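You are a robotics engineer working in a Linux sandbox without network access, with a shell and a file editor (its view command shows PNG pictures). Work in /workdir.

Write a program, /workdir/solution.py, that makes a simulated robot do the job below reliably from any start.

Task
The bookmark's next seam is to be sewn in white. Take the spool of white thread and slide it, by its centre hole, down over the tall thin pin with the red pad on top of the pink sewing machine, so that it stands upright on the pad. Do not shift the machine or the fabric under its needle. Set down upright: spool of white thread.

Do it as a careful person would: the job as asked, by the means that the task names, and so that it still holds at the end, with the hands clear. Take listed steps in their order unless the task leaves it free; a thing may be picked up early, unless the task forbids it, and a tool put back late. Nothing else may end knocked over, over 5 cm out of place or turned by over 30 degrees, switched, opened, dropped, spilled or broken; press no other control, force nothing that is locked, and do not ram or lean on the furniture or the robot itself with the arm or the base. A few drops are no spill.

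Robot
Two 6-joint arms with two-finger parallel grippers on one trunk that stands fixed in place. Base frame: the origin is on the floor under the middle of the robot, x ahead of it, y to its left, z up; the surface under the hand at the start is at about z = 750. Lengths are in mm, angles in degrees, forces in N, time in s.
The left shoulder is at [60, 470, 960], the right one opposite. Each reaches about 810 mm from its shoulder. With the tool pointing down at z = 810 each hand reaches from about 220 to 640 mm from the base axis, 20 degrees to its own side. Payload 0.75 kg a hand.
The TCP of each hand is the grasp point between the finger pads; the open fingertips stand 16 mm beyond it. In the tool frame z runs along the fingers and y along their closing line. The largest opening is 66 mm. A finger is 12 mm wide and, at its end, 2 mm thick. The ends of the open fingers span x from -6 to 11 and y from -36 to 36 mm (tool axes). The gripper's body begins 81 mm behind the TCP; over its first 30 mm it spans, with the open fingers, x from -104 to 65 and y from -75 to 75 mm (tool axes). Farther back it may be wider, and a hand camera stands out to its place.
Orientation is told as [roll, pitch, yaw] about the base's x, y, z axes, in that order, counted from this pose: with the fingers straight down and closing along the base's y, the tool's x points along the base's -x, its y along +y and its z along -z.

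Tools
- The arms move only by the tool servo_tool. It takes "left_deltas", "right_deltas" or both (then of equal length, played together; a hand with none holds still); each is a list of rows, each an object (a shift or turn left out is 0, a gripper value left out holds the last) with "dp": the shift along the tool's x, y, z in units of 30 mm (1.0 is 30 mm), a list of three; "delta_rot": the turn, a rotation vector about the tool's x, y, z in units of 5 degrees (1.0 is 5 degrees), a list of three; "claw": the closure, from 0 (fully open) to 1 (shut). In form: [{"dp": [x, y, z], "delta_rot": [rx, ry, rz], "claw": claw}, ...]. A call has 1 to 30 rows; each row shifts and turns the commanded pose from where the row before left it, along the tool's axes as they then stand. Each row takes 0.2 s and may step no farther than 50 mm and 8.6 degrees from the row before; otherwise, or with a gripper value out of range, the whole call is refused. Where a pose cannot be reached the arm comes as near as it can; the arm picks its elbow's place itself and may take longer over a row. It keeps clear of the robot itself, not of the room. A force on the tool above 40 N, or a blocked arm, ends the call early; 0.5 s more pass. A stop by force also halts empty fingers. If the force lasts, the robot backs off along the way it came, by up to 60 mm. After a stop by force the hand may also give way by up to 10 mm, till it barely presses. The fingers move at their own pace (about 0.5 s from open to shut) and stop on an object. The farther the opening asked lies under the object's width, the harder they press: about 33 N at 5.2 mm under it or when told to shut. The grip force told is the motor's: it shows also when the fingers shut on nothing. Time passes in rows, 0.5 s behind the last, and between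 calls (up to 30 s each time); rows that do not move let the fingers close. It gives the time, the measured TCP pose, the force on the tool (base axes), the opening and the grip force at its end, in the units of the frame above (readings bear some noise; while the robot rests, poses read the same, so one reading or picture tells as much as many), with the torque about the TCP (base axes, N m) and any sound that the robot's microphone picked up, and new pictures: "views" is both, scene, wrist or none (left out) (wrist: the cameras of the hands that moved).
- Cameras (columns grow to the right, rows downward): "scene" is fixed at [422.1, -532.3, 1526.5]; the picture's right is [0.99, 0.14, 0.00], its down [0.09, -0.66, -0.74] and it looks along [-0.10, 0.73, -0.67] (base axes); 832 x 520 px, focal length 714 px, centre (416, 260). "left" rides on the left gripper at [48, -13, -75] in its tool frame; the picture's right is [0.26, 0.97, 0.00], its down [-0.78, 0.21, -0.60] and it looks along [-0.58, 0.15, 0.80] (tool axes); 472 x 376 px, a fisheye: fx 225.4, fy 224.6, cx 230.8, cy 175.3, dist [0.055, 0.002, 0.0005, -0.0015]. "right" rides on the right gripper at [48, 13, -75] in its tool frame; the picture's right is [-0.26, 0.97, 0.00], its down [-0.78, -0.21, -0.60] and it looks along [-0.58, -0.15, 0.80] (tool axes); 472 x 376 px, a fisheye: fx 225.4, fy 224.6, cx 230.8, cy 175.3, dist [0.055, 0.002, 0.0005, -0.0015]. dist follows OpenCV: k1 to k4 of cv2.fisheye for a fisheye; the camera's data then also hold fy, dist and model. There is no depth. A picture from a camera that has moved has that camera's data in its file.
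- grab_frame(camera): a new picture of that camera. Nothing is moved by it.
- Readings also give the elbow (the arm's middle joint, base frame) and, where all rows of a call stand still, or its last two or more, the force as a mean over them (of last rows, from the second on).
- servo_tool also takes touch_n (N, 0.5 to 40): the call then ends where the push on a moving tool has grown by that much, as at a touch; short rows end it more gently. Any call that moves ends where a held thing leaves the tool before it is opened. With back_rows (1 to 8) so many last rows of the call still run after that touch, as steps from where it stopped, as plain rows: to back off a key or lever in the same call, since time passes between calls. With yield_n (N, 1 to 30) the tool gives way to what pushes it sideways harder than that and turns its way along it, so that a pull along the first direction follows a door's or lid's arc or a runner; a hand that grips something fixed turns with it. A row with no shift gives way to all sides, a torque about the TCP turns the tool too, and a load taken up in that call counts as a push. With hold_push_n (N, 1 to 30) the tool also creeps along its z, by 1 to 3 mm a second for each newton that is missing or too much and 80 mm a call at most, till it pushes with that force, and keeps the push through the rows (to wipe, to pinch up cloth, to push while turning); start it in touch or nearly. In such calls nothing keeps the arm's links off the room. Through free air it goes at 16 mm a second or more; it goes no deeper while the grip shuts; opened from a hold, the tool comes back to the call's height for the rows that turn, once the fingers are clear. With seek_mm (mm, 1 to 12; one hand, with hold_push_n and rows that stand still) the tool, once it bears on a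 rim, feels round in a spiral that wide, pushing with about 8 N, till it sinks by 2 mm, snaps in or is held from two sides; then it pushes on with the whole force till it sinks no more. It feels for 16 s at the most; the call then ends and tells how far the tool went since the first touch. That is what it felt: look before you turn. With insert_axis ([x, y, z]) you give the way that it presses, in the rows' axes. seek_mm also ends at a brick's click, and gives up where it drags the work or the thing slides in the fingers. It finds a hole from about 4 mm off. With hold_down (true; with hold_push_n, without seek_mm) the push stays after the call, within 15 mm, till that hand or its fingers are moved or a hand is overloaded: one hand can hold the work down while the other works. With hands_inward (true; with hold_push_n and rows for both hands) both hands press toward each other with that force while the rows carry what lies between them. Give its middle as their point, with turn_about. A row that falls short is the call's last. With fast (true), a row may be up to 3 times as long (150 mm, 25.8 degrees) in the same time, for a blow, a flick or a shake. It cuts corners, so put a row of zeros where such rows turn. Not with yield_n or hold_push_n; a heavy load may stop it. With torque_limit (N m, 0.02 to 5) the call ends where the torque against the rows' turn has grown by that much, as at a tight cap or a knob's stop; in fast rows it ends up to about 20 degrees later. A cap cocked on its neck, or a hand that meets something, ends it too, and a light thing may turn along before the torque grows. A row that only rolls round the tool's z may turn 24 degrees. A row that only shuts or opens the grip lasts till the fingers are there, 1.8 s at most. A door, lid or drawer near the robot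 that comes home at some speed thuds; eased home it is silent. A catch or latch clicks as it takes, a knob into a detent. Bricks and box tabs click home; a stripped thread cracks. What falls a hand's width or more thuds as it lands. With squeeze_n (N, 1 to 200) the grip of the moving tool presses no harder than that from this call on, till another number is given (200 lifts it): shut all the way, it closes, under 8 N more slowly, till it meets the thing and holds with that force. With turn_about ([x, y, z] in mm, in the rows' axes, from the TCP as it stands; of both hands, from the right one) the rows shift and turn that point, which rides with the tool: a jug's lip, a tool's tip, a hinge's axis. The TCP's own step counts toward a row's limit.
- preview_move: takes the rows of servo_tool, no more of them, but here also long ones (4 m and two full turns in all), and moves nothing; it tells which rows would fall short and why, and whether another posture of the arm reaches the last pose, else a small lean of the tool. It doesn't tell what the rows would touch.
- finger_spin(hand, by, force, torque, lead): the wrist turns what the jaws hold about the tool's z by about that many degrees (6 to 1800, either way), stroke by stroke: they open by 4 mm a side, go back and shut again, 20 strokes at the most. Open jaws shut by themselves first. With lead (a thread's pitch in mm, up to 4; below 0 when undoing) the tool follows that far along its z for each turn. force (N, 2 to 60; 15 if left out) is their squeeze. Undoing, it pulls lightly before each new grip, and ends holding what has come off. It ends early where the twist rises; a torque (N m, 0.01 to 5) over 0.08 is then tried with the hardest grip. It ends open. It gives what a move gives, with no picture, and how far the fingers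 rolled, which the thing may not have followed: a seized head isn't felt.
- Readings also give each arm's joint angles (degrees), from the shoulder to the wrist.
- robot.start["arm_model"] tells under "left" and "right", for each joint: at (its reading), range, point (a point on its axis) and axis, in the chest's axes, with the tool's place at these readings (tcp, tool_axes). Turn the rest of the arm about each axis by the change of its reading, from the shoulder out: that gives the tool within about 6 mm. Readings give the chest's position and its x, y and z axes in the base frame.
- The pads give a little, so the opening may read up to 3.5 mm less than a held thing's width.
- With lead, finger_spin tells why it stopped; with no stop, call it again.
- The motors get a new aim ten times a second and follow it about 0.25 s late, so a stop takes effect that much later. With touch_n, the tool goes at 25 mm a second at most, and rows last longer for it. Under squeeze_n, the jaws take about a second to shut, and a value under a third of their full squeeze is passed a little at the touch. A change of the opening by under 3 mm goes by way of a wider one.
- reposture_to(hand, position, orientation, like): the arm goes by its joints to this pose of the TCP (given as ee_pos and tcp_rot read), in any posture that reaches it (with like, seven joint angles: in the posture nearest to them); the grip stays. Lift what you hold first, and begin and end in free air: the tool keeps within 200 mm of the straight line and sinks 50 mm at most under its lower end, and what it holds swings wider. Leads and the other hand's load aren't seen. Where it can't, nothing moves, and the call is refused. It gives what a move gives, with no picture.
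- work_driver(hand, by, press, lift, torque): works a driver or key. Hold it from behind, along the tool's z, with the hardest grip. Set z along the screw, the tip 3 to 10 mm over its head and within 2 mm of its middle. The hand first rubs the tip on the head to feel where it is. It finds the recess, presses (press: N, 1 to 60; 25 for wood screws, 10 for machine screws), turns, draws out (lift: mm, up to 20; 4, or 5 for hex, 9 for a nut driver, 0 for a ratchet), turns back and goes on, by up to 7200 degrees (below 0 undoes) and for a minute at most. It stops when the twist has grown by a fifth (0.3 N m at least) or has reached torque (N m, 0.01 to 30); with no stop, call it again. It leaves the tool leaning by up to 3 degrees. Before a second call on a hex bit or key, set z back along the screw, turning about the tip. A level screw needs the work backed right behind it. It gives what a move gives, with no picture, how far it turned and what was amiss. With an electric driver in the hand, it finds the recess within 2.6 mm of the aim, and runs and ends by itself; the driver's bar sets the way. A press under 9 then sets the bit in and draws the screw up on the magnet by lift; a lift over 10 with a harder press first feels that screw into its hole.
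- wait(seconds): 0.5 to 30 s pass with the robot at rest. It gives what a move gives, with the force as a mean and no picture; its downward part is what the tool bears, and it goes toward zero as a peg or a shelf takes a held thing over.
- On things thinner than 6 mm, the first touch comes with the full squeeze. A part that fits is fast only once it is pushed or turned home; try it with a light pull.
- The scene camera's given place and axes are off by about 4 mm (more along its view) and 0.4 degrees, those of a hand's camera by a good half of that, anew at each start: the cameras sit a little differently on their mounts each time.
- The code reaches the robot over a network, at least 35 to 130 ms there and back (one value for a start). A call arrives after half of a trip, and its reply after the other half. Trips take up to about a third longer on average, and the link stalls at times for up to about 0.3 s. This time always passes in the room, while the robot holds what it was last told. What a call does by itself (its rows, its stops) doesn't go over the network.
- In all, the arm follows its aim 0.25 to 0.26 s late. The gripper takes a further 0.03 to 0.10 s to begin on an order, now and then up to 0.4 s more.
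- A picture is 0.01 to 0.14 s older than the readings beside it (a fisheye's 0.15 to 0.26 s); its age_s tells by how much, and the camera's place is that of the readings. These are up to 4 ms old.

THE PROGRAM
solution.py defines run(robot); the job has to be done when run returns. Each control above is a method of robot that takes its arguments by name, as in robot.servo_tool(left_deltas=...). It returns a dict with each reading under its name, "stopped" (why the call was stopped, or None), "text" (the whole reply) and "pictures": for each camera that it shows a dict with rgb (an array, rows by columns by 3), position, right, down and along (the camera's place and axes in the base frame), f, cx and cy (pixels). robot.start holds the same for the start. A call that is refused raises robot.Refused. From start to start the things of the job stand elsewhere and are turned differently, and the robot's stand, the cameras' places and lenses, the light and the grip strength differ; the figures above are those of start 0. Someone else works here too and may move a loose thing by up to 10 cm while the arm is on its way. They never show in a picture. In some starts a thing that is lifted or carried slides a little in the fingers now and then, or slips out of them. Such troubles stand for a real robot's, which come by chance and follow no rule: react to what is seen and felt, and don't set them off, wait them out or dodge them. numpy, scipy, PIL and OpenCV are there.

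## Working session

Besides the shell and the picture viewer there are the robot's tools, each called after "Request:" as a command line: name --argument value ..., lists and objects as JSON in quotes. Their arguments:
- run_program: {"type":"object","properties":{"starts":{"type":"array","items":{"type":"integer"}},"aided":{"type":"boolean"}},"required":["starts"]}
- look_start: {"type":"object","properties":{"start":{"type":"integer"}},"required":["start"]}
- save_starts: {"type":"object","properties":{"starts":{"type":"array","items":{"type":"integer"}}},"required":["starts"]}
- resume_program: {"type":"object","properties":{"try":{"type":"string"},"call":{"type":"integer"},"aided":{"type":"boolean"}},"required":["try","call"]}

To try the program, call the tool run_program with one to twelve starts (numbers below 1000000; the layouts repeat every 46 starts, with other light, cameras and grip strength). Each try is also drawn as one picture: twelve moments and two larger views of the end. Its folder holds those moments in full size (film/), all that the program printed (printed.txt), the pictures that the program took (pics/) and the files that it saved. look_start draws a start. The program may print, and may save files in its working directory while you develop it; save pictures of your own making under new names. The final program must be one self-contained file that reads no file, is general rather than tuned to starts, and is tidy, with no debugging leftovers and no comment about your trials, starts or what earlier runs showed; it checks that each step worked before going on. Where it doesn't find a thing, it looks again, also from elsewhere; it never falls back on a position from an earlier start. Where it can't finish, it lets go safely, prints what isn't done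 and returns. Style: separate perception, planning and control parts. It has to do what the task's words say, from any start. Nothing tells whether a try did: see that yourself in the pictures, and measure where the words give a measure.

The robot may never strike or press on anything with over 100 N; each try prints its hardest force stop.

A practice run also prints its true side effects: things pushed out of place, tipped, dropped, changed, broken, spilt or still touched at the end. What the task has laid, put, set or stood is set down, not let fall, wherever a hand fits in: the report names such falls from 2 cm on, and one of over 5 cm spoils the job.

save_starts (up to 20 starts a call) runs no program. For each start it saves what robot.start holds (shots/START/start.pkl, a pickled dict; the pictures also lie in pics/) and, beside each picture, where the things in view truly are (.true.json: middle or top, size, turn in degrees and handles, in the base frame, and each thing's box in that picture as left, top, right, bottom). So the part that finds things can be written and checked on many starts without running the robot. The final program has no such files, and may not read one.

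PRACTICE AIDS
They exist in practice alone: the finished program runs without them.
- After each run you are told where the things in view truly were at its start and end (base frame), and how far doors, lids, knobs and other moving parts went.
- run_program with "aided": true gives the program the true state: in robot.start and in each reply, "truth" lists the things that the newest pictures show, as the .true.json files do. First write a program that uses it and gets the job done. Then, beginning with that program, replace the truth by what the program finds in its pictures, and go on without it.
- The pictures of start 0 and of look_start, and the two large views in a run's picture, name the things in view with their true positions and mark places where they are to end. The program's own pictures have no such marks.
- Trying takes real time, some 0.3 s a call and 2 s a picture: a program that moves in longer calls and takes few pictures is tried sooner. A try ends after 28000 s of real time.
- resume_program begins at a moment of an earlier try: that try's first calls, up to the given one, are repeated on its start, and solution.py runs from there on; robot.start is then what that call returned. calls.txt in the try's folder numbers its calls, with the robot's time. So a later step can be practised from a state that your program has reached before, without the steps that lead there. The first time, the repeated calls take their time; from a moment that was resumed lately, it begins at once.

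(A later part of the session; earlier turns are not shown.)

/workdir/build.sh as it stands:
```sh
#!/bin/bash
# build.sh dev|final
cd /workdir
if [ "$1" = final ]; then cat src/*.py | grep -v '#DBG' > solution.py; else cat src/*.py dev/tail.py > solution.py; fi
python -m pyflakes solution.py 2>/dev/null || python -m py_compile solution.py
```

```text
truly, at the start (base frame, mm): spool of white thread middle [323.0, -141.0, 771.0], turned 163.0 degrees; spool pin top [522.0, 10.0, 969.0], turned -90.0 degrees; thread tension knob middle [466.0, 50.0, 924.0], turned to 135.0 degrees (shut 0.0, open 270.0); spindle cap middle [467.0, 1.0, 925.0], turned -90.0 degrees; top thread bobbin middle [475.0, 1.0, 924.0], turned -90.0 degrees; sewing light button middle [485.0, -42.0, 930.0], slid to -0.0 (shut 0.0, open 2.0); bobbin winder spindle middle [522.0, -32.0, 974.0], turned to -0.0 degrees (shut 0.0, open 360.0); speed switch middle [478.0, -51.0, 905.0], slid to 0.0 (shut 0.0, open 10.0); handwheel middle [516.0, -93.0, 908.0], turned to -0.0 degrees (shut 0.0, open 360.0); needle bar middle [520.0, 79.0, 854.0], slid to 0.1 (shut 0.0, open 15.0); sewing machine middle [514.0, 29.0, 879.0], turned -90.0 degrees; bobbin cover middle [485.0, 80.0, 802.0], slid to 0.0 (shut 0.0, open 34.0); presser foot middle [525.0, 79.0, 820.0], slid to 0.5 (shut 0.0, open 7.0); dotted fabric piece middle [511.0, 114.0, 802.0], its own corners [[467.0, 155.0, 795.0], [467.0, 73.0, 804.0], [555.0, 73.0, 804.0], [555.0, 154.0, 790.0]], 96% lying open; floral fabric piece middle [512.0, 115.0, 800.0], its own corners [[468.0, 154.0, 788.0], [468.0, 74.0, 803.0], [556.0, 74.0, 803.0], [556.0, 154.0, 789.0]], 98% lying open; lint brush middle [441.0, -166.0, 754.0], turned -82.0 degrees
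truly, at the end (base frame, mm): spool of white thread middle [523.0, 11.0, 990.0], turned -176.0 degrees; spool pin top [523.0, 10.0, 969.0], turned -90.0 degrees; thread take-up lever middle [488.0, 68.0, 941.0], turned to 0.5 degrees (shut 0.0, open 60.0); handwheel middle [517.0, -93.0, 908.0], turned to 0.0 degrees (shut 0.0, open 360.0); thread tension knob middle [467.0, 50.0, 924.0], turned to 135.0 degrees (shut 0.0, open 270.0); sewing light button middle [486.0, -42.0, 930.0], slid to -0.0 (shut 0.0, open 2.0); speed switch middle [480.0, -51.0, 905.0], slid to 0.0 (shut 0.0, open 10.0); bobbin winder spindle middle [523.0, -32.0, 974.0], turned to 0.0 degrees (shut 0.0, open 360.0); checked cotton middle [545.0, -475.0, 764.0], its own corners [[462.0, -372.0, 768.0], [459.0, -566.0, 763.0], [616.0, -573.0, 763.0], [619.0, -379.0, 764.0]], 100% lying open; lint brush middle [441.0, -166.0, 754.0], turned -82.0 degrees; wool pressing mat middle [540.0, -470.0, 756.0], turned -90.0 degrees; needle bar middle [520.0, 79.0, 854.0], slid to 0.4 (shut 0.0, open 15.0); spindle cap middle [467.0, 1.0, 925.0], turned -90.0 degrees; start and stop button middle [472.0, -50.0, 854.0], slid to -0.0 (shut 0.0, open 2.0); pin dish middle [580.0, 380.0, 756.0], turned -90.0 degrees; top thread bobbin middle [476.0, 1.0, 924.0], turned -90.0 degrees
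truly, parts that move: thread tension knob turns from 0 (shut) to 270 (open) degrees: 135 at the start, 135 to 135 on the way, 135 at the end; sewing light button slides from 0 (shut) to 2 (open) mm: -0 at the start, -0 to -0 on the way, -0 at the end; bobbin winder spindle turns from 0 (shut) to 360 (open) degrees: -0 at the start, -0 to -0 on the way, 0 at the end; speed switch slides from 0 (shut) to 10 (open) mm: 0 at the start, 0 to 0 on the way, 0 at the end; handwheel turns from 0 (shut) to 360 (open) degrees: -0 at the start, -0 to -0 on the way, 0 at the end; needle bar slides from 0 (shut) to 15 (open) mm: 0.1 at the start, 0.1 to 0.4 on the way, 0.4 at the end; bobbin cover slides from 0 (shut) to 34 (open) mm: 0 at the start, 0 to 0 on the way, 0 at the end; presser foot slides from 0 (shut) to 7 (open) mm: 0.5 at the start, 0.5 to 0.6 on the way, 0.5 at the end
Done: the spool of white thread stands on the pad, over the pin.

start 1028: the program ran to its end; ended at 133 s after 159 calls; force stops 0; side effects: none; picture: runs/026_start1028/film.png
truly, at the start (base frame, mm): spool of white thread middle [369.0, 52.0, 771.0], turned -50.0 degrees; spool pin top [522.0, 110.0, 969.0], turned -90.0 degrees; thread tension knob middle [466.0, 150.0, 924.0], turned to 135.0 degrees (shut 0.0, open 270.0); spindle cap middle [467.0, 101.0, 925.0], turned -90.0 degrees; top thread bobbin middle [475.0, 101.0, 924.0], turned -90.0 degrees; bobbin winder spindle middle [522.0, 68.0, 974.0], turned to -0.0 degrees (shut 0.0, open 360.0); sewing light button middle [485.0, 58.0, 930.0], slid to -0.0 (shut 0.0, open 2.0); speed switch middle [478.0, 49.0, 905.0], slid to 0.0 (shut 0.0, open 10.0); handwheel middle [516.0, 7.0, 908.0], turned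 to -0.0 degrees (shut 0.0, open 360.0); start and stop button middle [471.0, 50.0, 854.0], slid to -0.0 (shut 0.0, open 2.0); sewing machine middle [514.0, 129.0, 879.0], turned -90.0 degrees; presser foot lever middle [558.0, 177.0, 859.0], turned to -0.0 degrees (shut 0.0, open 75.0); bobbin cover middle [484.0, 180.0, 802.0], slid to 0.0 (shut 0.0, open 34.0); presser foot middle [525.0, 179.0, 820.0], slid to 0.5 (shut 0.0, open 7.0); lint brush middle [441.0, -66.0, 754.0], turned -82.0 degrees; dotted fabric piece middle [511.0, 214.0, 802.0], its own corners [[467.0, 255.0, 795.0], [467.0, 173.0, 804.0], [555.0, 173.0, 804.0], [554.0, 254.0, 790.0]], 96% lying open
truly, at the end (base frame, mm): spool of white thread middle [522.0, 111.0, 990.0], turned -54.0 degrees; spool pin top [522.0, 110.0, 969.0], turned -90.0 degrees; thread take-up lever middle [488.0, 168.0, 942.0], turned to 0.2 degrees (shut 0.0, open 60.0); thread tension knob middle [466.0, 150.0, 924.0], turned to 135.0 degrees (shut 0.0, open 270.0); spindle cap middle [467.0, 101.0, 925.0], turned -90.0 degrees; top thread bobbin middle [476.0, 101.0, 924.0], turned -90.0 degrees; needle bar middle [520.0, 179.0, 854.0], slid to 0.0 (shut 0.0, open 15.0); bobbin winder spindle middle [523.0, 68.0, 974.0], turned to -0.0 degrees (shut 0.0, open 360.0); sewing light button middle [485.0, 58.0, 930.0], slid to -0.0 (shut 0.0, open 2.0); presser foot lever middle [558.0, 178.0, 859.0], turned to -0.0 degrees (shut 0.0, open 75.0); dotted fabric piece middle [511.0, 215.0, 802.0], its own corners [[467.0, 255.0, 794.0], [467.0, 173.0, 804.0], [555.0, 173.0, 804.0], [555.0, 254.0, 790.0]], 96% lying open; floral fabric piece middle [512.0, 215.0, 800.0], its own corners [[468.0, 254.0, 788.0], [468.0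, 174.0, 803.0], [556.0, 174.0, 803.0], [556.0, 255.0, 789.0]], 98% lying open; bobbin cover middle [485.0, 180.0, 802.0], slid to 0.0 (shut 0.0, open 34.0); presser foot middle [525.0, 179.0, 820.0], slid to 0.5 (shut 0.0, open 7.0); speed switch middle [479.0, 49.0, 905.0], slid to 0.0 (shut 0.0, open 10.0); checked cotton middle [545.0, -375.0, 764.0], its own corners [[462.0, -272.0, 768.0], [459.0, -466.0, 763.0], [616.0, -473.0, 763.0], [619.0, -279.0, 764.0]], 100% lying open
truly, parts that move: thread tension knob turns from 0 (shut) to 270 (open) degrees: 135 at the start, 135 to 135 on the way, 135 at the end; bobbin winder spindle turns from 0 (shut) to 360 (open) degrees: -0 at the start, -0 to -0 on the way, -0 at the end; sewing light button slides from 0 (shut) to 2 (open) mm: -0 at the start, -0 to -0 on the way, -0 at the end; speed switch slides from 0 (shut) to 10 (open) mm: 0 at the start, 0 to 0 on the way, 0 at the end; handwheel turns from 0 (shut) to 360 (open) degrees: -0 at the start, -0 to -0 on the way, -0 at the end; start and stop button slides from 0 (shut) to 2 (open) mm: -0 at the start, -0 to -0 on the way, -0 at the end; presser foot lever turns from 0 (shut) to 75 (open) degrees: -0 at the start, -0 to -0 on the way, -0 at the end; bobbin cover slides from 0 (shut) to 34 (open) mm: 0 at the start, 0 to 0 on the way, 0 at the end
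Trying again: the spool is no longer where it was
Done: the spool of white thread stands on the pad, over the pin.

start 1029: the program ran to its end; ended at 104 s after 124 calls; force stops 0; side effects: none; picture: runs/026_start1029/film.png
truly, at the start (base frame, mm): spool of white thread middle [367.0, -30.0, 771.0], turned -59.0 degrees; spool pin top [522.0, 60.0, 969.0], turned -90.0 degrees; thread tension knob middle [466.0, 100.0, 924.0], turned to 135.0 degrees (shut 0.0, open 270.0); spindle cap middle [467.0, 51.0, 925.0], turned -90.0 degrees; top thread bobbin middle [475.0, 51.0, 924.0], turned -90.0 degrees; bobbin winder spindle middle [522.0, 18.0, 974.0], turned to -0.0 degrees (shut 0.0, open 360.0); sewing light button middle [485.0, 8.0, 930.0], slid to -0.0 (shut 0.0, open 2.0); handwheel middle [516.0, -43.0, 908.0], turned to -0.0 degrees (shut 0.0, open 360.0); start and stop button middle [471.0, 0.0, 854.0], slid to -0.0 (shut 0.0, open 2.0); bobbin cover middle [485.0, 130.0, 802.0], slid to 0.0 (shut 0.0, open 34.0); presser foot lever middle [558.0, 127.0, 859.0], turned to -0.0 degrees (shut 0.0, open 75.0); sewing machine middle [514.0, 79.0, 879.0], turned -90.0 degrees; presser foot middle [525.0, 129.0, 820.0], slid to 0.5 (shut 0.0, open 7.0); dotted fabric piece middle [511.0, 164.0, 802.0], its own corners [[467.0, 205.0, 795.0], [467.0, 123.0, 804.0], [555.0, 123.0, 804.0], [555.0, 204.0, 790.0]], 96% lying open; floral fabric piece middle [512.0, 165.0, 800.0], its own corners [[468.0, 204.0, 788.0], [468.0, 124.0, 803.0], [556.0, 124.0, 803.0], [556.0, 204.0, 789.0]], 98% lying open; lint brush middle [441.0, -116.0, 754.0], turned -82.0 degrees
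truly, at the end (base frame, mm): spool of white thread middle [521.0, 60.0, 990.0], turned -47.0 degrees; spool pin top [522.0, 60.0, 969.0], turned -90.0 degrees; thread take-up lever middle [488.0, 117.0, 941.0], turned to 0.3 degrees (shut 0.0, open 60.0); thread tension knob middle [466.0, 100.0, 924.0], turned to 135.0 degrees (shut 0.0, open 270.0); spindle cap middle [467.0, 51.0, 925.0], turned -90.0 degrees; top thread bobbin middle [475.0, 51.0, 924.0], turned -90.0 degrees; checked cotton middle [545.0, -425.0, 764.0], its own corners [[462.0, -322.0, 768.0], [459.0, -516.0, 763.0], [616.0, -523.0, 763.0], [619.0, -329.0, 764.0]], 100% lying open; dotted fabric piece middle [511.0, 164.0, 802.0], its own corners [[467.0, 205.0, 795.0], [467.0, 123.0, 804.0], [555.0, 123.0, 804.0], [555.0, 204.0, 790.0]], 96% lying open; floral fabric piece middle [512.0, 165.0, 800.0], its own corners [[468.0, 204.0, 788.0], [468.0, 124.0, 803.0], [556.0, 124.0, 803.0], [556.0, 204.0, 788.0]], 98% lying open; presser foot lever middle [558.0, 127.0, 859.0], turned to -0.0 degrees (shut 0.0, open 75.0); wool pressing mat middle [540.0, -420.0, 756.0], turned -90.0 degrees; bobbin winder spindle middle [522.0, 18.0, 974.0], turned to 0.0 degrees (shut 0.0, open 360.0); bobbin cover middle [485.0, 130.0, 802.0], slid to 0.0 (shut 0.0, open 34.0); handwheel middle [516.0, -43.0, 908.0], turned to 0.0 degrees (shut 0.0, open 360.0); presser foot middle [525.0, 129.0, 820.0], slid to 0.4 (shut 0.0, open 7.0); sewing light button middle [485.0, 8.0, 930.0], slid to -0.0 (shut 0.0, open 2.0)
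truly, parts that move: thread tension knob turns from 0 (shut) to 270 (open) degrees: 135 at the start, 135 to 135 on the way, 135 at the end; bobbin winder spindle turns from 0 (shut) to 360 (open) degrees: -0 at the start, -0 to -0 on the way, 0 at the end; sewing light button slides from 0 (shut) to 2 (open) mm: -0 at the start, -0 to -0 on the way, -0 at the end; handwheel turns from 0 (shut) to 360 (open) degrees: -0 at the start, -0 to -0 on the way, 0 at the end; start and stop button slides from 0 (shut) to 2 (open) mm: -0 at the start, -0 to -0 on the way, -0 at the end; bobbin cover slides from 0 (shut) to 34 (open) mm: 0 at the start, 0 to 0 on the way, 0 at the end; presser foot lever turns from 0 (shut) to 75 (open) degrees: -0 at the start, -0 to -0 on the way, -0 at the end; presser foot slides from 0 (shut) to 7 (open) mm: 0.5 at the start, 0.4 to 0.5 on the way, 0.4 at the end
Done: the spool of white thread stands on the pad, over the pin.

start 1030: the program ran to its end; ended at 109 s after 131 calls; force stops 0; side effects: none; picture: runs/026_start1030/film.png
truly, at the start (base frame, mm): spool of white thread middle [327.0, -68.0, 771.0], turned -22.0 degrees; spool pin top [522.0, 60.0, 969.0], turned -90.0 degrees; thread tension knob middle [466.0, 100.0, 924.0], turned to 135.0 degrees (shut 0.0, open 270.0); spindle cap middle [467.0, 51.0, 925.0], turned -90.0 degrees; top thread bobbin middle [475.0, 51.0, 924.0], turned -90.0 degrees; sewing light button middle [485.0, 8.0, 930.0], slid to -0.0 (shut 0.0, open 2.0); speed switch middle [478.0, -1.0, 905.0], slid to 0.0 (shut 0.0, open 10.0); bobbin winder spindle middle [522.0, 18.0, 974.0], turned to -0.0 degrees (shut 0.0, open 360.0); handwheel middle [516.0,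 -43.0, 908.0], turned to -0.0 degrees (shut 0.0, open 360.0); start and stop button middle [471.0, 0.0, 854.0], slid to -0.0 (shut 0.0, open 2.0); sewing machine middle [514.0, 79.0, 879.0], turned -90.0 degrees; bobbin cover middle [485.0, 130.0, 802.0], slid to 0.0 (shut 0.0, open 34.0); presser foot lever middle [558.0, 127.0, 859.0], turned to -0.0 degrees (shut 0.0, open 75.0); lint brush middle [441.0, -116.0, 754.0], turned -82.0 degrees; presser foot middle [525.0, 129.0, 820.0], slid to 0.5 (shut 0.0, open 7.0); dotted fabric piece middle [511.0, 164.0, 802.0], its own corners [[467.0, 205.0, 795.0], [467.0, 123.0, 804.0], [555.0, 123.0, 804.0], [555.0, 204.0, 790.0]], 96% lying open
truly, at the end (base frame, mm): spool of white thread middle [522.0, 59.0, 990.0], turned -1.0 degrees; spool pin top [522.0, 60.0, 969.0], turned -90.0 degrees; thread take-up lever middle [488.0, 117.0, 941.0], turned to 0.4 degrees (shut 0.0, open 60.0); thread tension knob middle [466.0, 100.0, 924.0], turned to 135.0 degrees (shut 0.0, open 270.0); spindle cap middle [467.0, 51.0, 925.0], turned -90.0 degrees; top thread bobbin middle [475.0, 51.0, 924.0], turned -90.0 degrees; dotted fabric piece middle [511.0, 164.0, 802.0], its own corners [[467.0, 205.0, 795.0], [467.0, 123.0, 804.0], [555.0, 123.0, 804.0], [555.0, 204.0, 790.0]], 96% lying open; floral fabric piece middle [512.0, 165.0, 800.0], its own corners [[468.0, 204.0, 788.0], [468.0, 124.0, 803.0], [556.0, 124.0, 803.0], [556.0, 204.0, 788.0]], 98% lying open; presser foot lever middle [558.0, 127.0, 859.0], turned to -0.0 degrees (shut 0.0, open 75.0); bobbin winder spindle middle [522.0, 18.0, 974.0], turned to 0.0 degrees (shut 0.0, open 360.0); bobbin cover middle [485.0, 130.0, 802.0], slid to 0.0 (shut 0.0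, open 34.0); presser foot middle [525.0, 129.0, 820.0], slid to 0.5 (shut 0.0, open 7.0); sewing light button middle [485.0, 8.0, 930.0], slid to -0.0 (shut 0.0, open 2.0)
truly, parts that move: thread tension knob turns from 0 (shut) to 270 (open) degrees: 135 at the start, 135 to 135 on the way, 135 at the end; sewing light button slides from 0 (shut) to 2 (open) mm: -0 at the start, -0 to -0 on the way, -0 at the end; speed switch slides from 0 (shut) to 10 (open) mm: 0 at the start, 0 to 0 on the way, 0 at the end; bobbin winder spindle turns from 0 (shut) to 360 (open) degrees: -0 at the start, -0 to -0 on the way, 0 at the end; handwheel turns from 0 (shut) to 360 (open) degrees: -0 at the start, -0 to -0 on the way, 0 at the end; start and stop button slides from 0 (shut) to 2 (open) mm: -0 at the start, -0 to -0 on the way, -0 at the end; bobbin cover slides from 0 (shut) to 34 (open) mm: 0 at the start, 0 to 0 on the way, 0 at the end; presser foot lever turns from 0 (shut) to 75 (open) degrees: -0 at the start, -0 to -0 on the way, -0 at the end
Done: the spool of white thread stands on the pad, over the pin.

start 1031: the program ran to its end; ended at 144 s after 143 calls; force stops 0; side effects: none; picture: runs/026_start1031/film.png
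truly, at the start (base frame, mm): spool of white thread middle [271.0, -38.0, 771.0], turned 124.0 degrees; spool pin top [522.0, 60.0, 969.0], turned -90.0 degrees; thread tension knob middle [466.0, 100.0, 924.0], turned to 135.0 degrees (shut 0.0, open 270.0); spindle cap middle [467.0, 51.0, 925.0], turned -90.0 degrees; top thread bobbin middle [475.0, 51.0, 924.0], turned -90.0 degrees; sewing light button middle [485.0, 8.0, 930.0], slid to -0.0 (shut 0.0, open 2.0); bobbin winder spindle middle [522.0, 18.0, 974.0], turned to -0.0 degrees (shut 0.0, open 360.0); handwheel middle [516.0, -43.0, 908.0], turned to -0.0 degrees (shut 0.0, open 360.0); start and stop button middle [471.0, 0.0, 854.0], slid to -0.0 (shut 0.0, open 2.0); sewing machine middle [514.0, 79.0, 879.0], turned -90.0 degrees; bobbin cover middle [485.0, 130.0, 802.0], slid to 0.0 (shut 0.0, open 34.0); presser foot lever middle [558.0, 127.0, 859.0], turned to -0.0 degrees (shut 0.0, open 75.0); presser foot middle [525.0, 129.0, 820.0], slid to 0.5 (shut 0.0, open 7.0); dotted fabric piece middle [511.0, 164.0, 802.0], its own corners [[467.0, 205.0, 795.0], [467.0, 123.0, 804.0], [555.0, 123.0, 804.0], [555.0, 204.0, 790.0]], 96% lying open; floral fabric piece middle [512.0, 165.0, 800.0], its own corners [[468.0, 204.0, 788.0], [468.0, 124.0, 803.0], [556.0, 124.0, 803.0], [556.0, 204.0, 789.0]], 98% lying open; lint brush middle [441.0, -116.0, 754.0], turned -82.0 degrees
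truly, at the end (base frame, mm): spool of white thread middle [522.0, 59.0, 990.0], turned -153.0 degrees; spool pin top [522.0, 60.0, 969.0], turned -90.0 degrees; thread take-up lever middle [488.0, 117.0, 942.0], turned to 0.2 degrees (shut 0.0, open 60.0); thread tension knob middle [466.0, 100.0, 924.0], turned to 135.0 degrees (shut 0.0, open 270.0); spindle cap middle [467.0, 51.0, 925.0], turned -90.0 degrees; top thread bobbin middle [475.0, 51.0, 924.0], turned -90.0 degrees; checked cotton middle [545.0, -425.0, 764.0], its own corners [[462.0, -322.0, 768.0], [459.0, -516.0, 763.0], [616.0, -523.0, 763.0], [619.0, -329.0, 764.0]], 100% lying open; wool pressing mat middle [540.0, -420.0, 756.0], turned -90.0 degrees; dotted fabric piece middle [511.0, 164.0, 802.0], its own corners [[467.0, 205.0, 795.0], [467.0, 123.0, 804.0], [555.0, 123.0, 804.0], [555.0, 204.0, 789.0]], 96% lying open; floral fabric piece middle [512.0, 165.0, 800.0], its own corners [[468.0, 204.0, 788.0], [468.0, 124.0, 803.0], [556.0, 124.0, 803.0], [556.0, 204.0, 788.0]], 98% lying open; presser foot lever middle [558.0, 127.0, 859.0], turned to -0.0 degrees (shut 0.0, open 75.0); bobbin winder spindle middle [522.0, 18.0, 974.0], turned to 0.0 degrees (shut 0.0, open 360.0); bobbin cover middle [485.0, 130.0, 802.0], slid to 0.0 (shut 0.0, open 34.0); handwheel middle [516.0, -43.0, 908.0], turned to 0.0 degrees (shut 0.0, open 360.0); presser foot middle [525.0, 129.0, 820.0], slid to 0.5 (shut 0.0, open 7.0); sewing light button middle [485.0, 8.0, 930.0], slid to -0.0 (shut 0.0, open 2.0)
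truly, parts that move: thread tension knob turns from 0 (shut) to 270 (open) degrees: 135 at the start, 135 to 135 on the way, 135 at the end; sewing light button slides from 0 (shut) to 2 (open) mm: -0 at the start, -0 to -0 on the way, -0 at the end; bobbin winder spindle turns from 0 (shut) to 360 (open) degrees: -0 at the start, -0 to -0 on the way, 0 at the end; handwheel turns from 0 (shut) to 360 (open) degrees: -0 at the start, -0 to -0 on the way, 0 at the end; start and stop button slides from 0 (shut) to 2 (open) mm: -0 at the start, -0 to -0 on the way, -0 at the end; bobbin cover slides from 0 (shut) to 34 (open) mm: 0 at the start, 0 to 0 on the way, 0 at the end; presser foot lever turns from 0 (shut) to 75 (open) degrees: -0 at the start, -0 to -0 on the way, -0 at the end; presser foot slides from 0 (shut) to 7 (open) mm: 0.5 at the start, 0.5 to 0.5 on the way, 0.5 at the end
Trying again: the spool is no longer where it was
Done: the spool of white thread stands on the pad, over the pin.

start 1032: the program ran to its end; ended at 119 s after 137 calls; force stops 0; side effects: none; picture: runs/026_start1032/film.png
truly, at the start (base frame, mm): spool of white thread middle [421.0, -78.0, 771.0], turned -22.0 degrees; spool pin top [572.0, 60.0, 969.0], turned -90.0 degrees; thread tension knob middle [516.0, 100.0, 924.0], turned to 135.0 degrees (shut 0.0, open 270.0); spindle cap middle [517.0, 51.0, 925.0], turned -90.0 degrees; top thread bobbin middle [525.0, 51.0, 924.0], turned -90.0 degrees; sewing light button middle [535.0, 8.0, 930.0], slid to -0.0 (shut 0.0, open 2.0); bobbin winder spindle middle [572.0, 18.0, 974.0], turned to -0.0 degrees (shut 0.0, open 360.0); speed switch middle [528.0, -1.0, 905.0], slid to 0.0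 (shut 0.0, open 10.0); handwheel middle [566.0, -43.0, 908.0], turned to -0.0 degrees (shut 0.0, open 360.0); start and stop button middle [521.0, 0.0, 854.0], slid to -0.0 (shut 0.0, open 2.0); bobbin cover middle [535.0, 130.0, 802.0], slid to 0.0 (shut 0.0, open 34.0); sewing machine middle [564.0, 79.0, 879.0], turned -90.0 degrees; presser foot lever middle [608.0, 127.0, 859.0], turned to -0.0 degrees (shut 0.0, open 75.0); presser foot middle [575.0, 129.0, 820.0], slid to 0.5 (shut 0.0, open 7.0); dotted fabric piece middle [561.0, 164.0, 802.0], its own corners [[517.0, 205.0, 795.0], [517.0, 123.0, 804.0], [605.0, 123.0, 804.0], [605.0, 204.0, 790.0]], 96% lying open; lint brush middle [491.0, -116.0, 754.0], turned -82.0 degrees
truly, at the end (base frame, mm): spool of white thread middle [573.0, 60.0, 990.0], turned -7.0 degrees; spool pin top [572.0, 60.0, 969.0], turned -90.0 degrees; thread take-up lever middle [538.0, 117.0, 941.0], turned to 0.3 degrees (shut 0.0, open 60.0); thread tension knob middle [516.0, 100.0, 924.0], turned to 135.0 degrees (shut 0.0, open 270.0); spindle cap middle [517.0, 51.0, 925.0], turned -90.0 degrees; top thread bobbin middle [525.0, 51.0, 924.0], turned -90.0 degrees
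truly, parts that move: thread tension knob turns from 0 (shut) to 270 (open) degrees: 135 at the start, 135 to 135 on the way, 135 at the end; sewing light button slides from 0 (shut) to 2 (open) mm: -0 at the start, -0 to -0 on the way, -0 at the end; bobbin winder spindle turns from 0 (shut) to 360 (open) degrees: -0 at the start, -0 to -0 on the way, 0 at the end; speed switch slides from 0 (shut) to 10 (open) mm: 0 at the start, 0 to 0 on the way, 0 at the end; handwheel turns from 0 (shut) to 360 (open) degrees: -0 at the start, -0 to -0 on the way, 0 at the end; start and stop button slides from 0 (shut) to 2 (open) mm: -0 at the start, -0 to -0 on the way, -0 at the end; bobbin cover slides from 0 (shut) to 34 (open) mm: 0 at the start, 0 to 0 on the way, 0 at the end; presser foot lever turns from 0 (shut) to 75 (open) degrees: -0 at the start, -0 to -0 on the way, -0 at the end
Done: the spool of white thread stands on the pad, over the pin.

start 1033: the program ran to its end; ended at 125 s after 130 calls; force stops 0; side effects: none; picture: runs/026_start1033/film.png
truly, at the start (base frame, mm): spool of white thread middle [354.0, -151.0, 771.0], turned 88.0 degrees; spool pin top [522.0, 60.0, 969.0], turned -90.0 degrees; thread tension knob middle [466.0, 100.0, 924.0], turned to 135.0 degrees (shut 0.0, open 270.0); spindle cap middle [467.0, 51.0, 925.0], turned -90.0 degrees; top thread bobbin middle [475.0, 51.0, 924.0], turned -90.0 degrees; sewing light button middle [485.0, 8.0, 930.0], slid to -0.0 (shut 0.0, open 2.0); bobbin winder spindle middle [522.0, 18.0, 974.0], turned to -0.0 degrees (shut 0.0, open 360.0); start and stop button middle [471.0, 0.0, 854.0], slid to -0.0 (shut 0.0, open 2.0); handwheel middle [516.0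, -43.0, 908.0], turned to -0.0 degrees (shut 0.0, open 360.0); sewing machine middle [514.0, 79.0, 879.0], turned -90.0 degrees; bobbin cover middle [484.0, 130.0, 802.0], slid to 0.0 (shut 0.0, open 34.0); presser foot lever middle [558.0, 127.0, 859.0], turned to -0.0 degrees (shut 0.0, open 75.0); presser foot middle [525.0, 129.0, 820.0], slid to 0.5 (shut 0.0, open 7.0); dotted fabric piece middle [511.0, 164.0, 802.0], its own corners [[467.0, 205.0, 795.0], [467.0, 123.0, 804.0], [555.0, 123.0, 804.0], [554.0, 204.0, 790.0]], 96% lying open; floral fabric piece middle [512.0, 165.0, 800.0], its own corners [[468.0, 204.0, 788.0], [468.0, 124.0, 803.0], [556.0, 124.0, 803.0], [556.0, 205.0, 789.0]], 98% lying open; lint brush middle [441.0, -116.0, 754.0], turned -82.0 degrees
truly, at the end (base frame, mm): spool of white thread middle [521.0, 60.0, 990.0], turned 97.0 degrees; spool pin top [522.0, 60.0, 969.0], turned -90.0 degrees; thread take-up lever middle [488.0, 117.0, 941.0], turned to 0.4 degrees (shut 0.0, open 60.0); thread tension knob middle [466.0, 100.0, 924.0], turned to 135.0 degrees (shut 0.0, open 270.0); spindle cap middle [467.0, 51.0, 925.0], turned -90.0 degrees; top thread bobbin middle [475.0, 51.0, 924.0], turned -90.0 degrees; checked cotton middle [545.0, -425.0, 764.0], its own corners [[462.0, -322.0, 768.0], [459.0, -516.0, 763.0], [616.0, -523.0, 763.0], [619.0, -329.0, 764.0]], 100% lying open; wool pressing mat middle [540.0, -420.0, 756.0], turned -90.0 degrees; dotted fabric piece middle [511.0, 164.0, 802.0], its own corners [[467.0, 205.0, 794.0], [467.0, 123.0, 804.0], [555.0, 123.0, 804.0], [554.0, 204.0, 790.0]], 98% lying open; floral fabric piece middle [512.0, 165.0, 800.0], its own corners [[468.0, 204.0, 788.0],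 [468.0, 124.0, 803.0], [556.0, 124.0, 803.0], [556.0, 205.0, 789.0]], 98% lying open; presser foot lever middle [558.0, 128.0, 859.0], turned to -0.0 degrees (shut 0.0, open 75.0); bobbin winder spindle middle [522.0, 18.0, 974.0], turned to 0.0 degrees (shut 0.0, open 360.0); bobbin cover middle [484.0, 130.0, 802.0], slid to 0.0 (shut 0.0, open 34.0); handwheel middle [516.0, -43.0, 908.0], turned to 0.0 degrees (shut 0.0, open 360.0); presser foot middle [525.0, 129.0, 820.0], slid to 0.6 (shut 0.0, open 7.0); sewing light button middle [485.0, 8.0, 930.0], slid to -0.0 (shut 0.0, open 2.0)
truly, parts that move: thread tension knob turns from 0 (shut) to 270 (open) degrees: 135 at the start, 135 to 135 on the way, 135 at the end; sewing light button slides from 0 (shut) to 2 (open) mm: -0 at the start, -0 to -0 on the way, -0 at the end; bobbin winder spindle turns from 0 (shut) to 360 (open) degrees: -0 at the start, -0 to -0 on the way, 0 at the end; start and stop button slides from 0 (shut) to 2 (open) mm: -0 at the start, -0 to -0 on the way, -0 at the end; handwheel turns from 0 (shut) to 360 (open) degrees: -0 at the start, -0 to -0 on the way, 0 at the end; bobbin cover slides from 0 (shut) to 34 (open) mm: 0 at the start, 0 to 0 on the way, 0 at the end; presser foot lever turns from 0 (shut) to 75 (open) degrees: -0 at the start, -0 to -0 on the way, -0 at the end; presser foot slides from 0 (shut) to 7 (open) mm: 0.5 at the start, 0.5 to 0.7 on the way, 0.6 at the end
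Done: the spool of white thread stands on the pad, over the pin.

start 1034: the program ran to its end; ended at 128 s after 151 calls; force stops 0; side effects: none; picture: runs/026_start1034/film.png
truly, at the start (base frame, mm): spool of white thread middle [287.0, -147.0, 771.0], turned 72.0 degrees; spool pin top [522.0, 60.0, 969.0], turned -90.0 degrees; spindle cap middle [467.0, 51.0, 925.0], turned -90.0 degrees; thread tension knob middle [466.0, 100.0, 924.0], turned to 135.0 degrees (shut 0.0, open 270.0); top thread bobbin middle [475.0, 51.0, 924.0], turned -90.0 degrees; sewing light button middle [485.0, 8.0, 930.0], slid to -0.0 (shut 0.0, open 2.0); bobbin winder spindle middle [522.0, 18.0, 974.0], turned to -0.0 degrees (shut 0.0, open 360.0); speed switch middle [478.0, -1.0, 905.0], slid to 0.0 (shut 0.0, open 10.0); start and stop button middle [471.0, 0.0, 854.0], slid to -0.0 (shut 0.0, open 2.0); sewing machine middle [514.0, 79.0, 879.0], turned -90.0 degrees; bobbin cover middle [484.0, 130.0, 802.0], slid to 0.0 (shut 0.0, open 34.0); presser foot lever middle [558.0, 127.0, 859.0], turned to -0.0 degrees (shut 0.0, open 75.0); presser foot middle [525.0, 129.0, 820.0], slid to 0.5 (shut 0.0, open 7.0); lint brush middle [441.0, -116.0, 754.0], turned -82.0 degrees; dotted fabric piece middle [511.0, 164.0, 802.0], its own corners [[467.0, 205.0, 795.0], [467.0, 123.0, 804.0], [555.0, 123.0, 804.0], [554.0, 204.0, 790.0]], 96% lying open
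truly, at the end (base frame, mm): spool of white thread middle [522.0, 61.0, 990.0], turned 117.0 degrees; spool pin top [522.0, 60.0, 969.0], turned -90.0 degrees; thread take-up lever middle [488.0, 118.0, 942.0], turned to 0.2 degrees (shut 0.0, open 60.0); thread tension knob middle [466.0, 100.0, 924.0], turned to 135.0 degrees (shut 0.0, open 270.0); spindle cap middle [467.0, 51.0, 925.0], turned -90.0 degrees; top thread bobbin middle [475.0, 51.0, 924.0], turned -90.0 degrees; checked cotton middle [545.0, -425.0, 764.0], its own corners [[462.0, -322.0, 768.0], [459.0, -516.0, 763.0], [616.0, -523.0, 763.0], [619.0, -329.0, 764.0]], 100% lying open; wool pressing mat middle [540.0, -420.0, 756.0], turned -90.0 degrees; handwheel middle [516.0, -43.0, 908.0], turned to -0.0 degrees (shut 0.0, open 360.0); needle bar middle [520.0, 129.0, 854.0], slid to 0.1 (shut 0.0, open 15.0)
truly, parts that move: thread tension knob turns from 0 (shut) to 270 (open) degrees: 135 at the start, 135 to 135 on the way, 135 at the end; sewing light button slides from 0 (shut) to 2 (open) mm: -0 at the start, -0 to -0 on the way, -0 at the end; bobbin winder spindle turns from 0 (shut) to 360 (open) degrees: -0 at the start, -0 to -0 on the way, -0 at the end; speed switch slides from 0 (shut) to 10 (open) mm: 0 at the start, 0 to 0 on the way, 0 at the end; start and stop button slides from 0 (shut) to 2 (open) mm: -0 at the start, -0 to -0 on the way, -0 at the end; bobbin cover slides from 0 (shut) to 34 (open) mm: 0 at the start, 0 to 0 on the way, 0 at the end; presser foot lever turns from 0 (shut) to 75 (open) degrees: -0 at the start, -0 to -0 on the way, -0 at the end; presser foot slides from 0 (shut) to 7 (open) mm: 0.5 at the start, 0.5 to 0.6 on the way, 0.5 at the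 end
Done: the spool of white thread stands on the pad, over the pin.

start 1035: the program ran to its end; ended at 114 s after 149 calls; force stops 0; side effects: none; picture: runs/026_start1035/film.png
truly, at the start (base frame, mm): spool of white thread middle [301.0, 21.0, 771.0], turned 12.0 degrees; spool pin top [472.0, 60.0, 969.0], turned -90.0 degrees; sewing light button middle [435.0, 8.0, 930.0], slid to -0.0 (shut 0.0, open 2.0); bobbin winder spindle middle [472.0, 18.0, 974.0], turned to -0.0 degrees (shut 0.0, open 360.0); spindle cap middle [417.0, 51.0, 925.0], turned -90.0 degrees; top thread bobbin middle [425.0, 51.0, 924.0], turned -90.0 degrees; thread tension knob middle [416.0, 100.0, 924.0], turned to 135.0 degrees (shut 0.0, open 270.0); handwheel middle [466.0, -43.0, 908.0], turned to -0.0 degrees (shut 0.0, open 360.0); start and stop button middle [421.0, 0.0, 854.0], slid to -0.0 (shut 0.0, open 2.0); sewing machine middle [464.0, 79.0, 879.0], turned -90.0 degrees; bobbin cover middle [434.0, 130.0, 802.0], slid to 0.0 (shut 0.0, open 34.0); lint brush middle [391.0, -116.0, 754.0], turned -82.0 degrees; presser foot middle [475.0, 129.0, 820.0], slid to 0.5 (shut 0.0, open 7.0); dotted fabric piece middle [461.0, 164.0, 802.0], its own corners [[417.0, 205.0, 795.0], [417.0, 123.0, 804.0], [505.0, 123.0, 804.0], [504.0, 204.0, 790.0]], 96% lying open
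truly, at the end (base frame, mm): spool of white thread middle [474.0, 61.0, 990.0], turned 35.0 degrees; spool pin top [474.0, 60.0, 969.0], turned -89.0 degrees; thread take-up lever middle [439.0, 117.0, 941.0], turned to 0.4 degrees (shut 0.0, open 60.0); thread tension knob middle [417.0, 99.0, 924.0], turned to 135.0 degrees (shut 0.0, open 270.0); spindle cap middle [418.0, 50.0, 925.0], turned -89.0 degrees; top thread bobbin middle [427.0, 50.0, 924.0], turned -89.0 degrees; checked cotton middle [495.0, -425.0, 764.0], its own corners [[412.0, -322.0, 768.0], [409.0, -516.0, 763.0], [566.0, -523.0, 763.0], [569.0, -329.0, 764.0]], 100% lying open; wool pressing mat middle [490.0, -420.0, 756.0], turned -90.0 degrees; dotted fabric piece middle [461.0, 165.0, 802.0], its own corners [[417.0, 205.0, 794.0], [417.0, 123.0, 804.0], [505.0, 123.0, 804.0], [504.0, 204.0, 790.0]], 97% lying open; floral fabric piece middle [462.0, 165.0, 800.0], its own corners [[418.0, 204.0, 788.0], [418.0, 124.0, 803.0], [506.0, 124.0, 803.0], [506.0, 205.0, 789.0]], 99% lying open; bobbin winder spindle middle [474.0, 18.0, 974.0], turned to -0.0 degrees (shut 0.0, open 360.0); presser foot middle [476.0, 129.0, 820.0], slid to 0.5 (shut 0.0, open 7.0); bobbin cover middle [435.0, 129.0, 802.0], slid to 0.0 (shut 0.0, open 34.0); handwheel middle [469.0, -43.0, 908.0], turned to -0.0 degrees (shut 0.0, open 360.0); pin dish middle [530.0, 430.0, 756.0], turned -90.0 degrees; sewing light button middle [437.0, 8.0, 930.0], slid to -0.0 (shut 0.0, open 2.0)
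truly, parts that move: sewing light button slides from 0 (shut) to 2 (open) mm: -0 at the start, -0 to -0 on the way, -0 at the end; bobbin winder spindle turns from 0 (shut) to 360 (open) degrees: -0 at the start, -0 to -0 on the way, -0 at the end; thread tension knob turns from 0 (shut) to 270 (open) degrees: 135 at the start, 135 to 135 on the way, 135 at the end; handwheel turns from 0 (shut) to 360 (open) degrees: -0 at the start, -0 to -0 on the way, -0 at the end; start and stop button slides from 0 (shut) to 2 (open) mm: -0 at the start, -0 to -0 on the way, -0 at the end; bobbin cover slides from 0 (shut) to 34 (open) mm: 0 at the start, 0 to 0 on the way, 0 at the end; presser foot slides from 0 (shut) to 7 (open) mm: 0.5 at the start, 0.5 to 0.6 on the way, 0.5 at the end; needle bar slides from 0 (shut) to 15 (open) mm: 0.1 at the start, 0.1 to 0.1 on the way, 0.1 at the end
Done: the spool of white thread stands on the pad, over the pin.
```

View /workdir/runs/026_start1035/film.png

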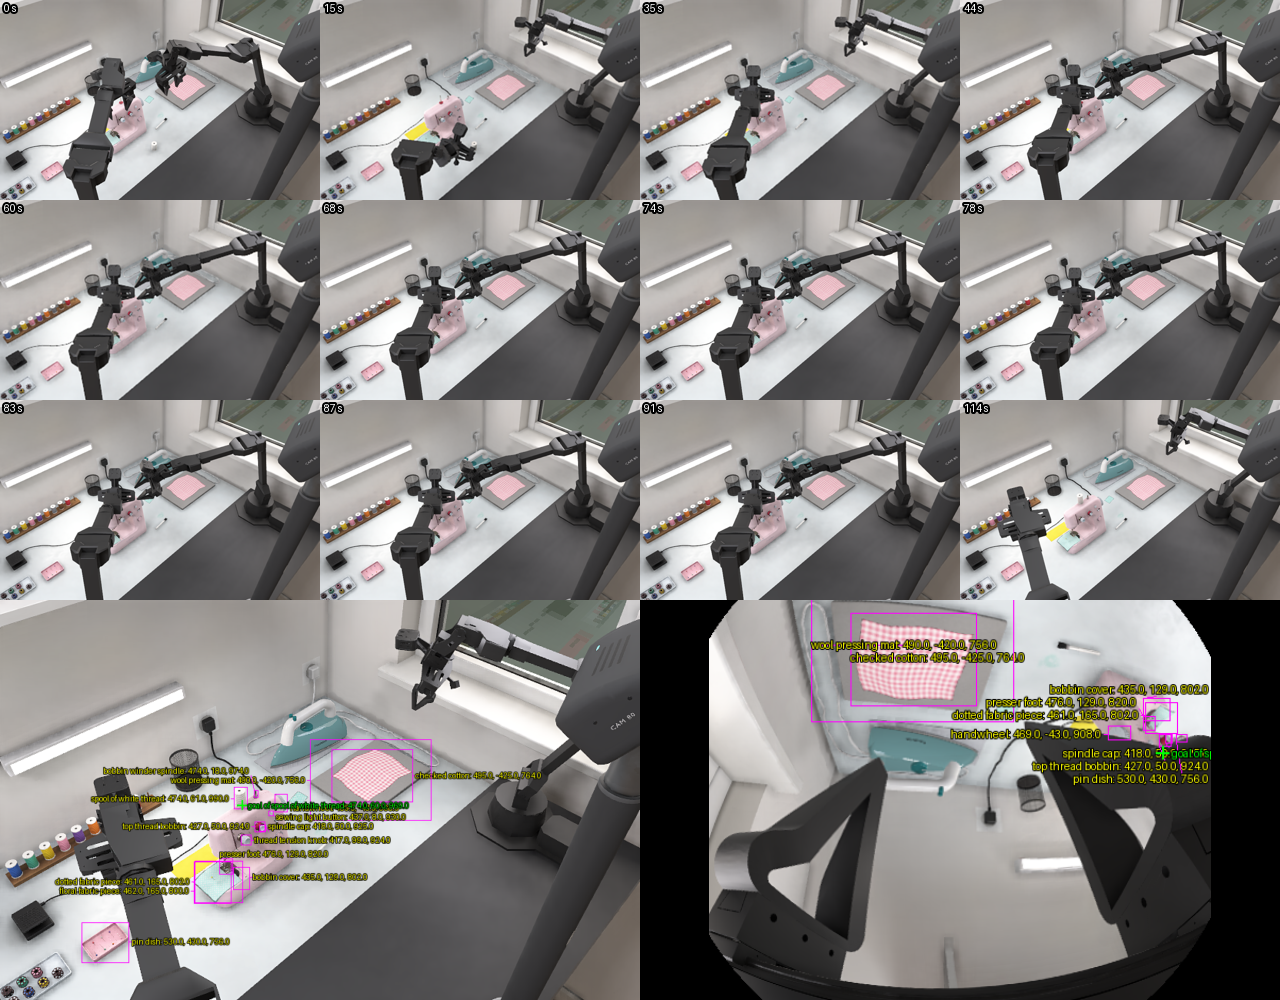

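```bash
cd /workdir/runs/026_start1035 && ls . pics | head -30; ls pics | wc -l; cut -c1-160 calls.txt | sed -n '40,150p' | awk 'NR%1==0' | cut -c1-70 | tr '\n' ';' | cut -c1-3000
```

```text
.:
calls.txt
film
film.png
pics
printed.txt
solution.py

pics:
000_left.json
000_left.png
000_right.json
000_right.png
000_scene.json
000_scene.png
003_scene.json
003_scene.png
004_scene.json
004_scene.png
005_scene.json
005_scene.png
012_left.json
012_left.png
015_left.json
015_left.png
019_left.json
019_left.png
022_left.json
022_left.png
027_left.json
150
40 46.2 s servo_tool;41 46.3 s grab_frame;42 46.6 s grab_frame;43 46.6 s grab_frame;44 48.6 s servo_tool;45 49.5 s servo_tool;46 50.5 s servo_tool;47 51.5 s servo_tool;48 52.5 s servo_tool;49 53.4 s servo_tool;50 54.4 s servo_tool;51 54.4 s grab_frame;52 54.7 s grab_frame;53 54.8 s grab_frame;54 56.4 s servo_tool;55 57.4 s servo_tool;56 58.3 s servo_tool;57 59.3 s servo_tool;58 60.2 s servo_tool;59 61.2 s servo_tool;60 62.2 s servo_tool;61 63.2 s servo_tool;62 64.2 s servo_tool;63 64.2 s grab_frame;64 64.3 s grab_frame;65 65.3 s servo_tool;66 65.4 s grab_frame;67 65.5 s grab_frame;68 66.5 s servo_tool;69 66.5 s grab_frame;70 66.6 s grab_frame;71 67.7 s servo_tool;72 67.8 s grab_frame;73 67.9 s grab_frame;74 68.0 s grab_frame;75 68.3 s grab_frame;76 68.4 s grab_frame;77 70.3 s servo_tool;78 71.3 s servo_tool;79 71.3 s grab_frame;80 71.4 s grab_frame;81 72.5 s servo_tool;82 72.5 s grab_frame;83 72.6 s grab_frame;84 73.6 s servo_tool;85 73.7 s grab_frame;86 73.8 s grab_frame;87 74.8 s servo_tool;88 74.9 s grab_frame;89 75.0 s grab_frame;90 76.0 s servo_tool;91 76.0 s grab_frame;92 76.1 s grab_frame;93 77.1 s servo_tool;94 77.2 s grab_frame;95 77.2 s grab_frame;96 78.3 s servo_tool;97 78.3 s grab_frame;98 78.4 s grab_frame;99 79.7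 s servo_tool;100 79.7 s grab_frame;101 79.8 s grab_frame;102 79.9 s grab_frame;103 80.2 s grab_frame;104 80.2 s grab_frame;105 82.0 s servo_tool;106 82.0 s grab_frame;107 82.1 s grab_frame;108 83.1 s servo_tool;109 83.2 s grab_frame;110 83.2 s grab_frame;111 84.3 s servo_tool;112 84.3 s grab_frame;113 84.4 s grab_frame;114 85.4 s servo_tool;115 85.5 s grab_frame;116 85.5 s grab_frame;117 86.5 s servo_tool;118 86.6 s grab_frame;119 86.7 s grab_frame;120 87.7 s servo_tool;121 87.8 s grab_frame;122 87.8 s grab_frame;123 88.8 s servo_tool;124 88.9 s grab_frame;125 89.0 s grab_frame;126 90.0 s servo_tool;127 90.0 s grab_frame;128 90.1 s grab_frame;129 91.1 s servo_tool;130 91.2 s grab_frame;131 91.3 s grab_frame;132 92.3 s servo_tool;133 93.2 s servo_tool;134 94.2 s servo_tool;135 95.2 s servo_tool;136 96.2 s servo_tool;137 97.1 s servo_tool;138 98.1 s servo_tool;139 99.1 s servo_tool;140 99.2 s grab_frame;141 100.3 s servo_tool;142 101.9 s servo_tool;143 102.0 s preview_move;144 104.5 s servo_tool;145 104.6 s grab_frame;146 104.9 s preview_move;147 109.9 s servo_tool;148 109.9 s preview_move;149 113.7 s servo_tool;
```

```bash
cd /workdir && ./build.sh dev
```

```text
(no output)
```

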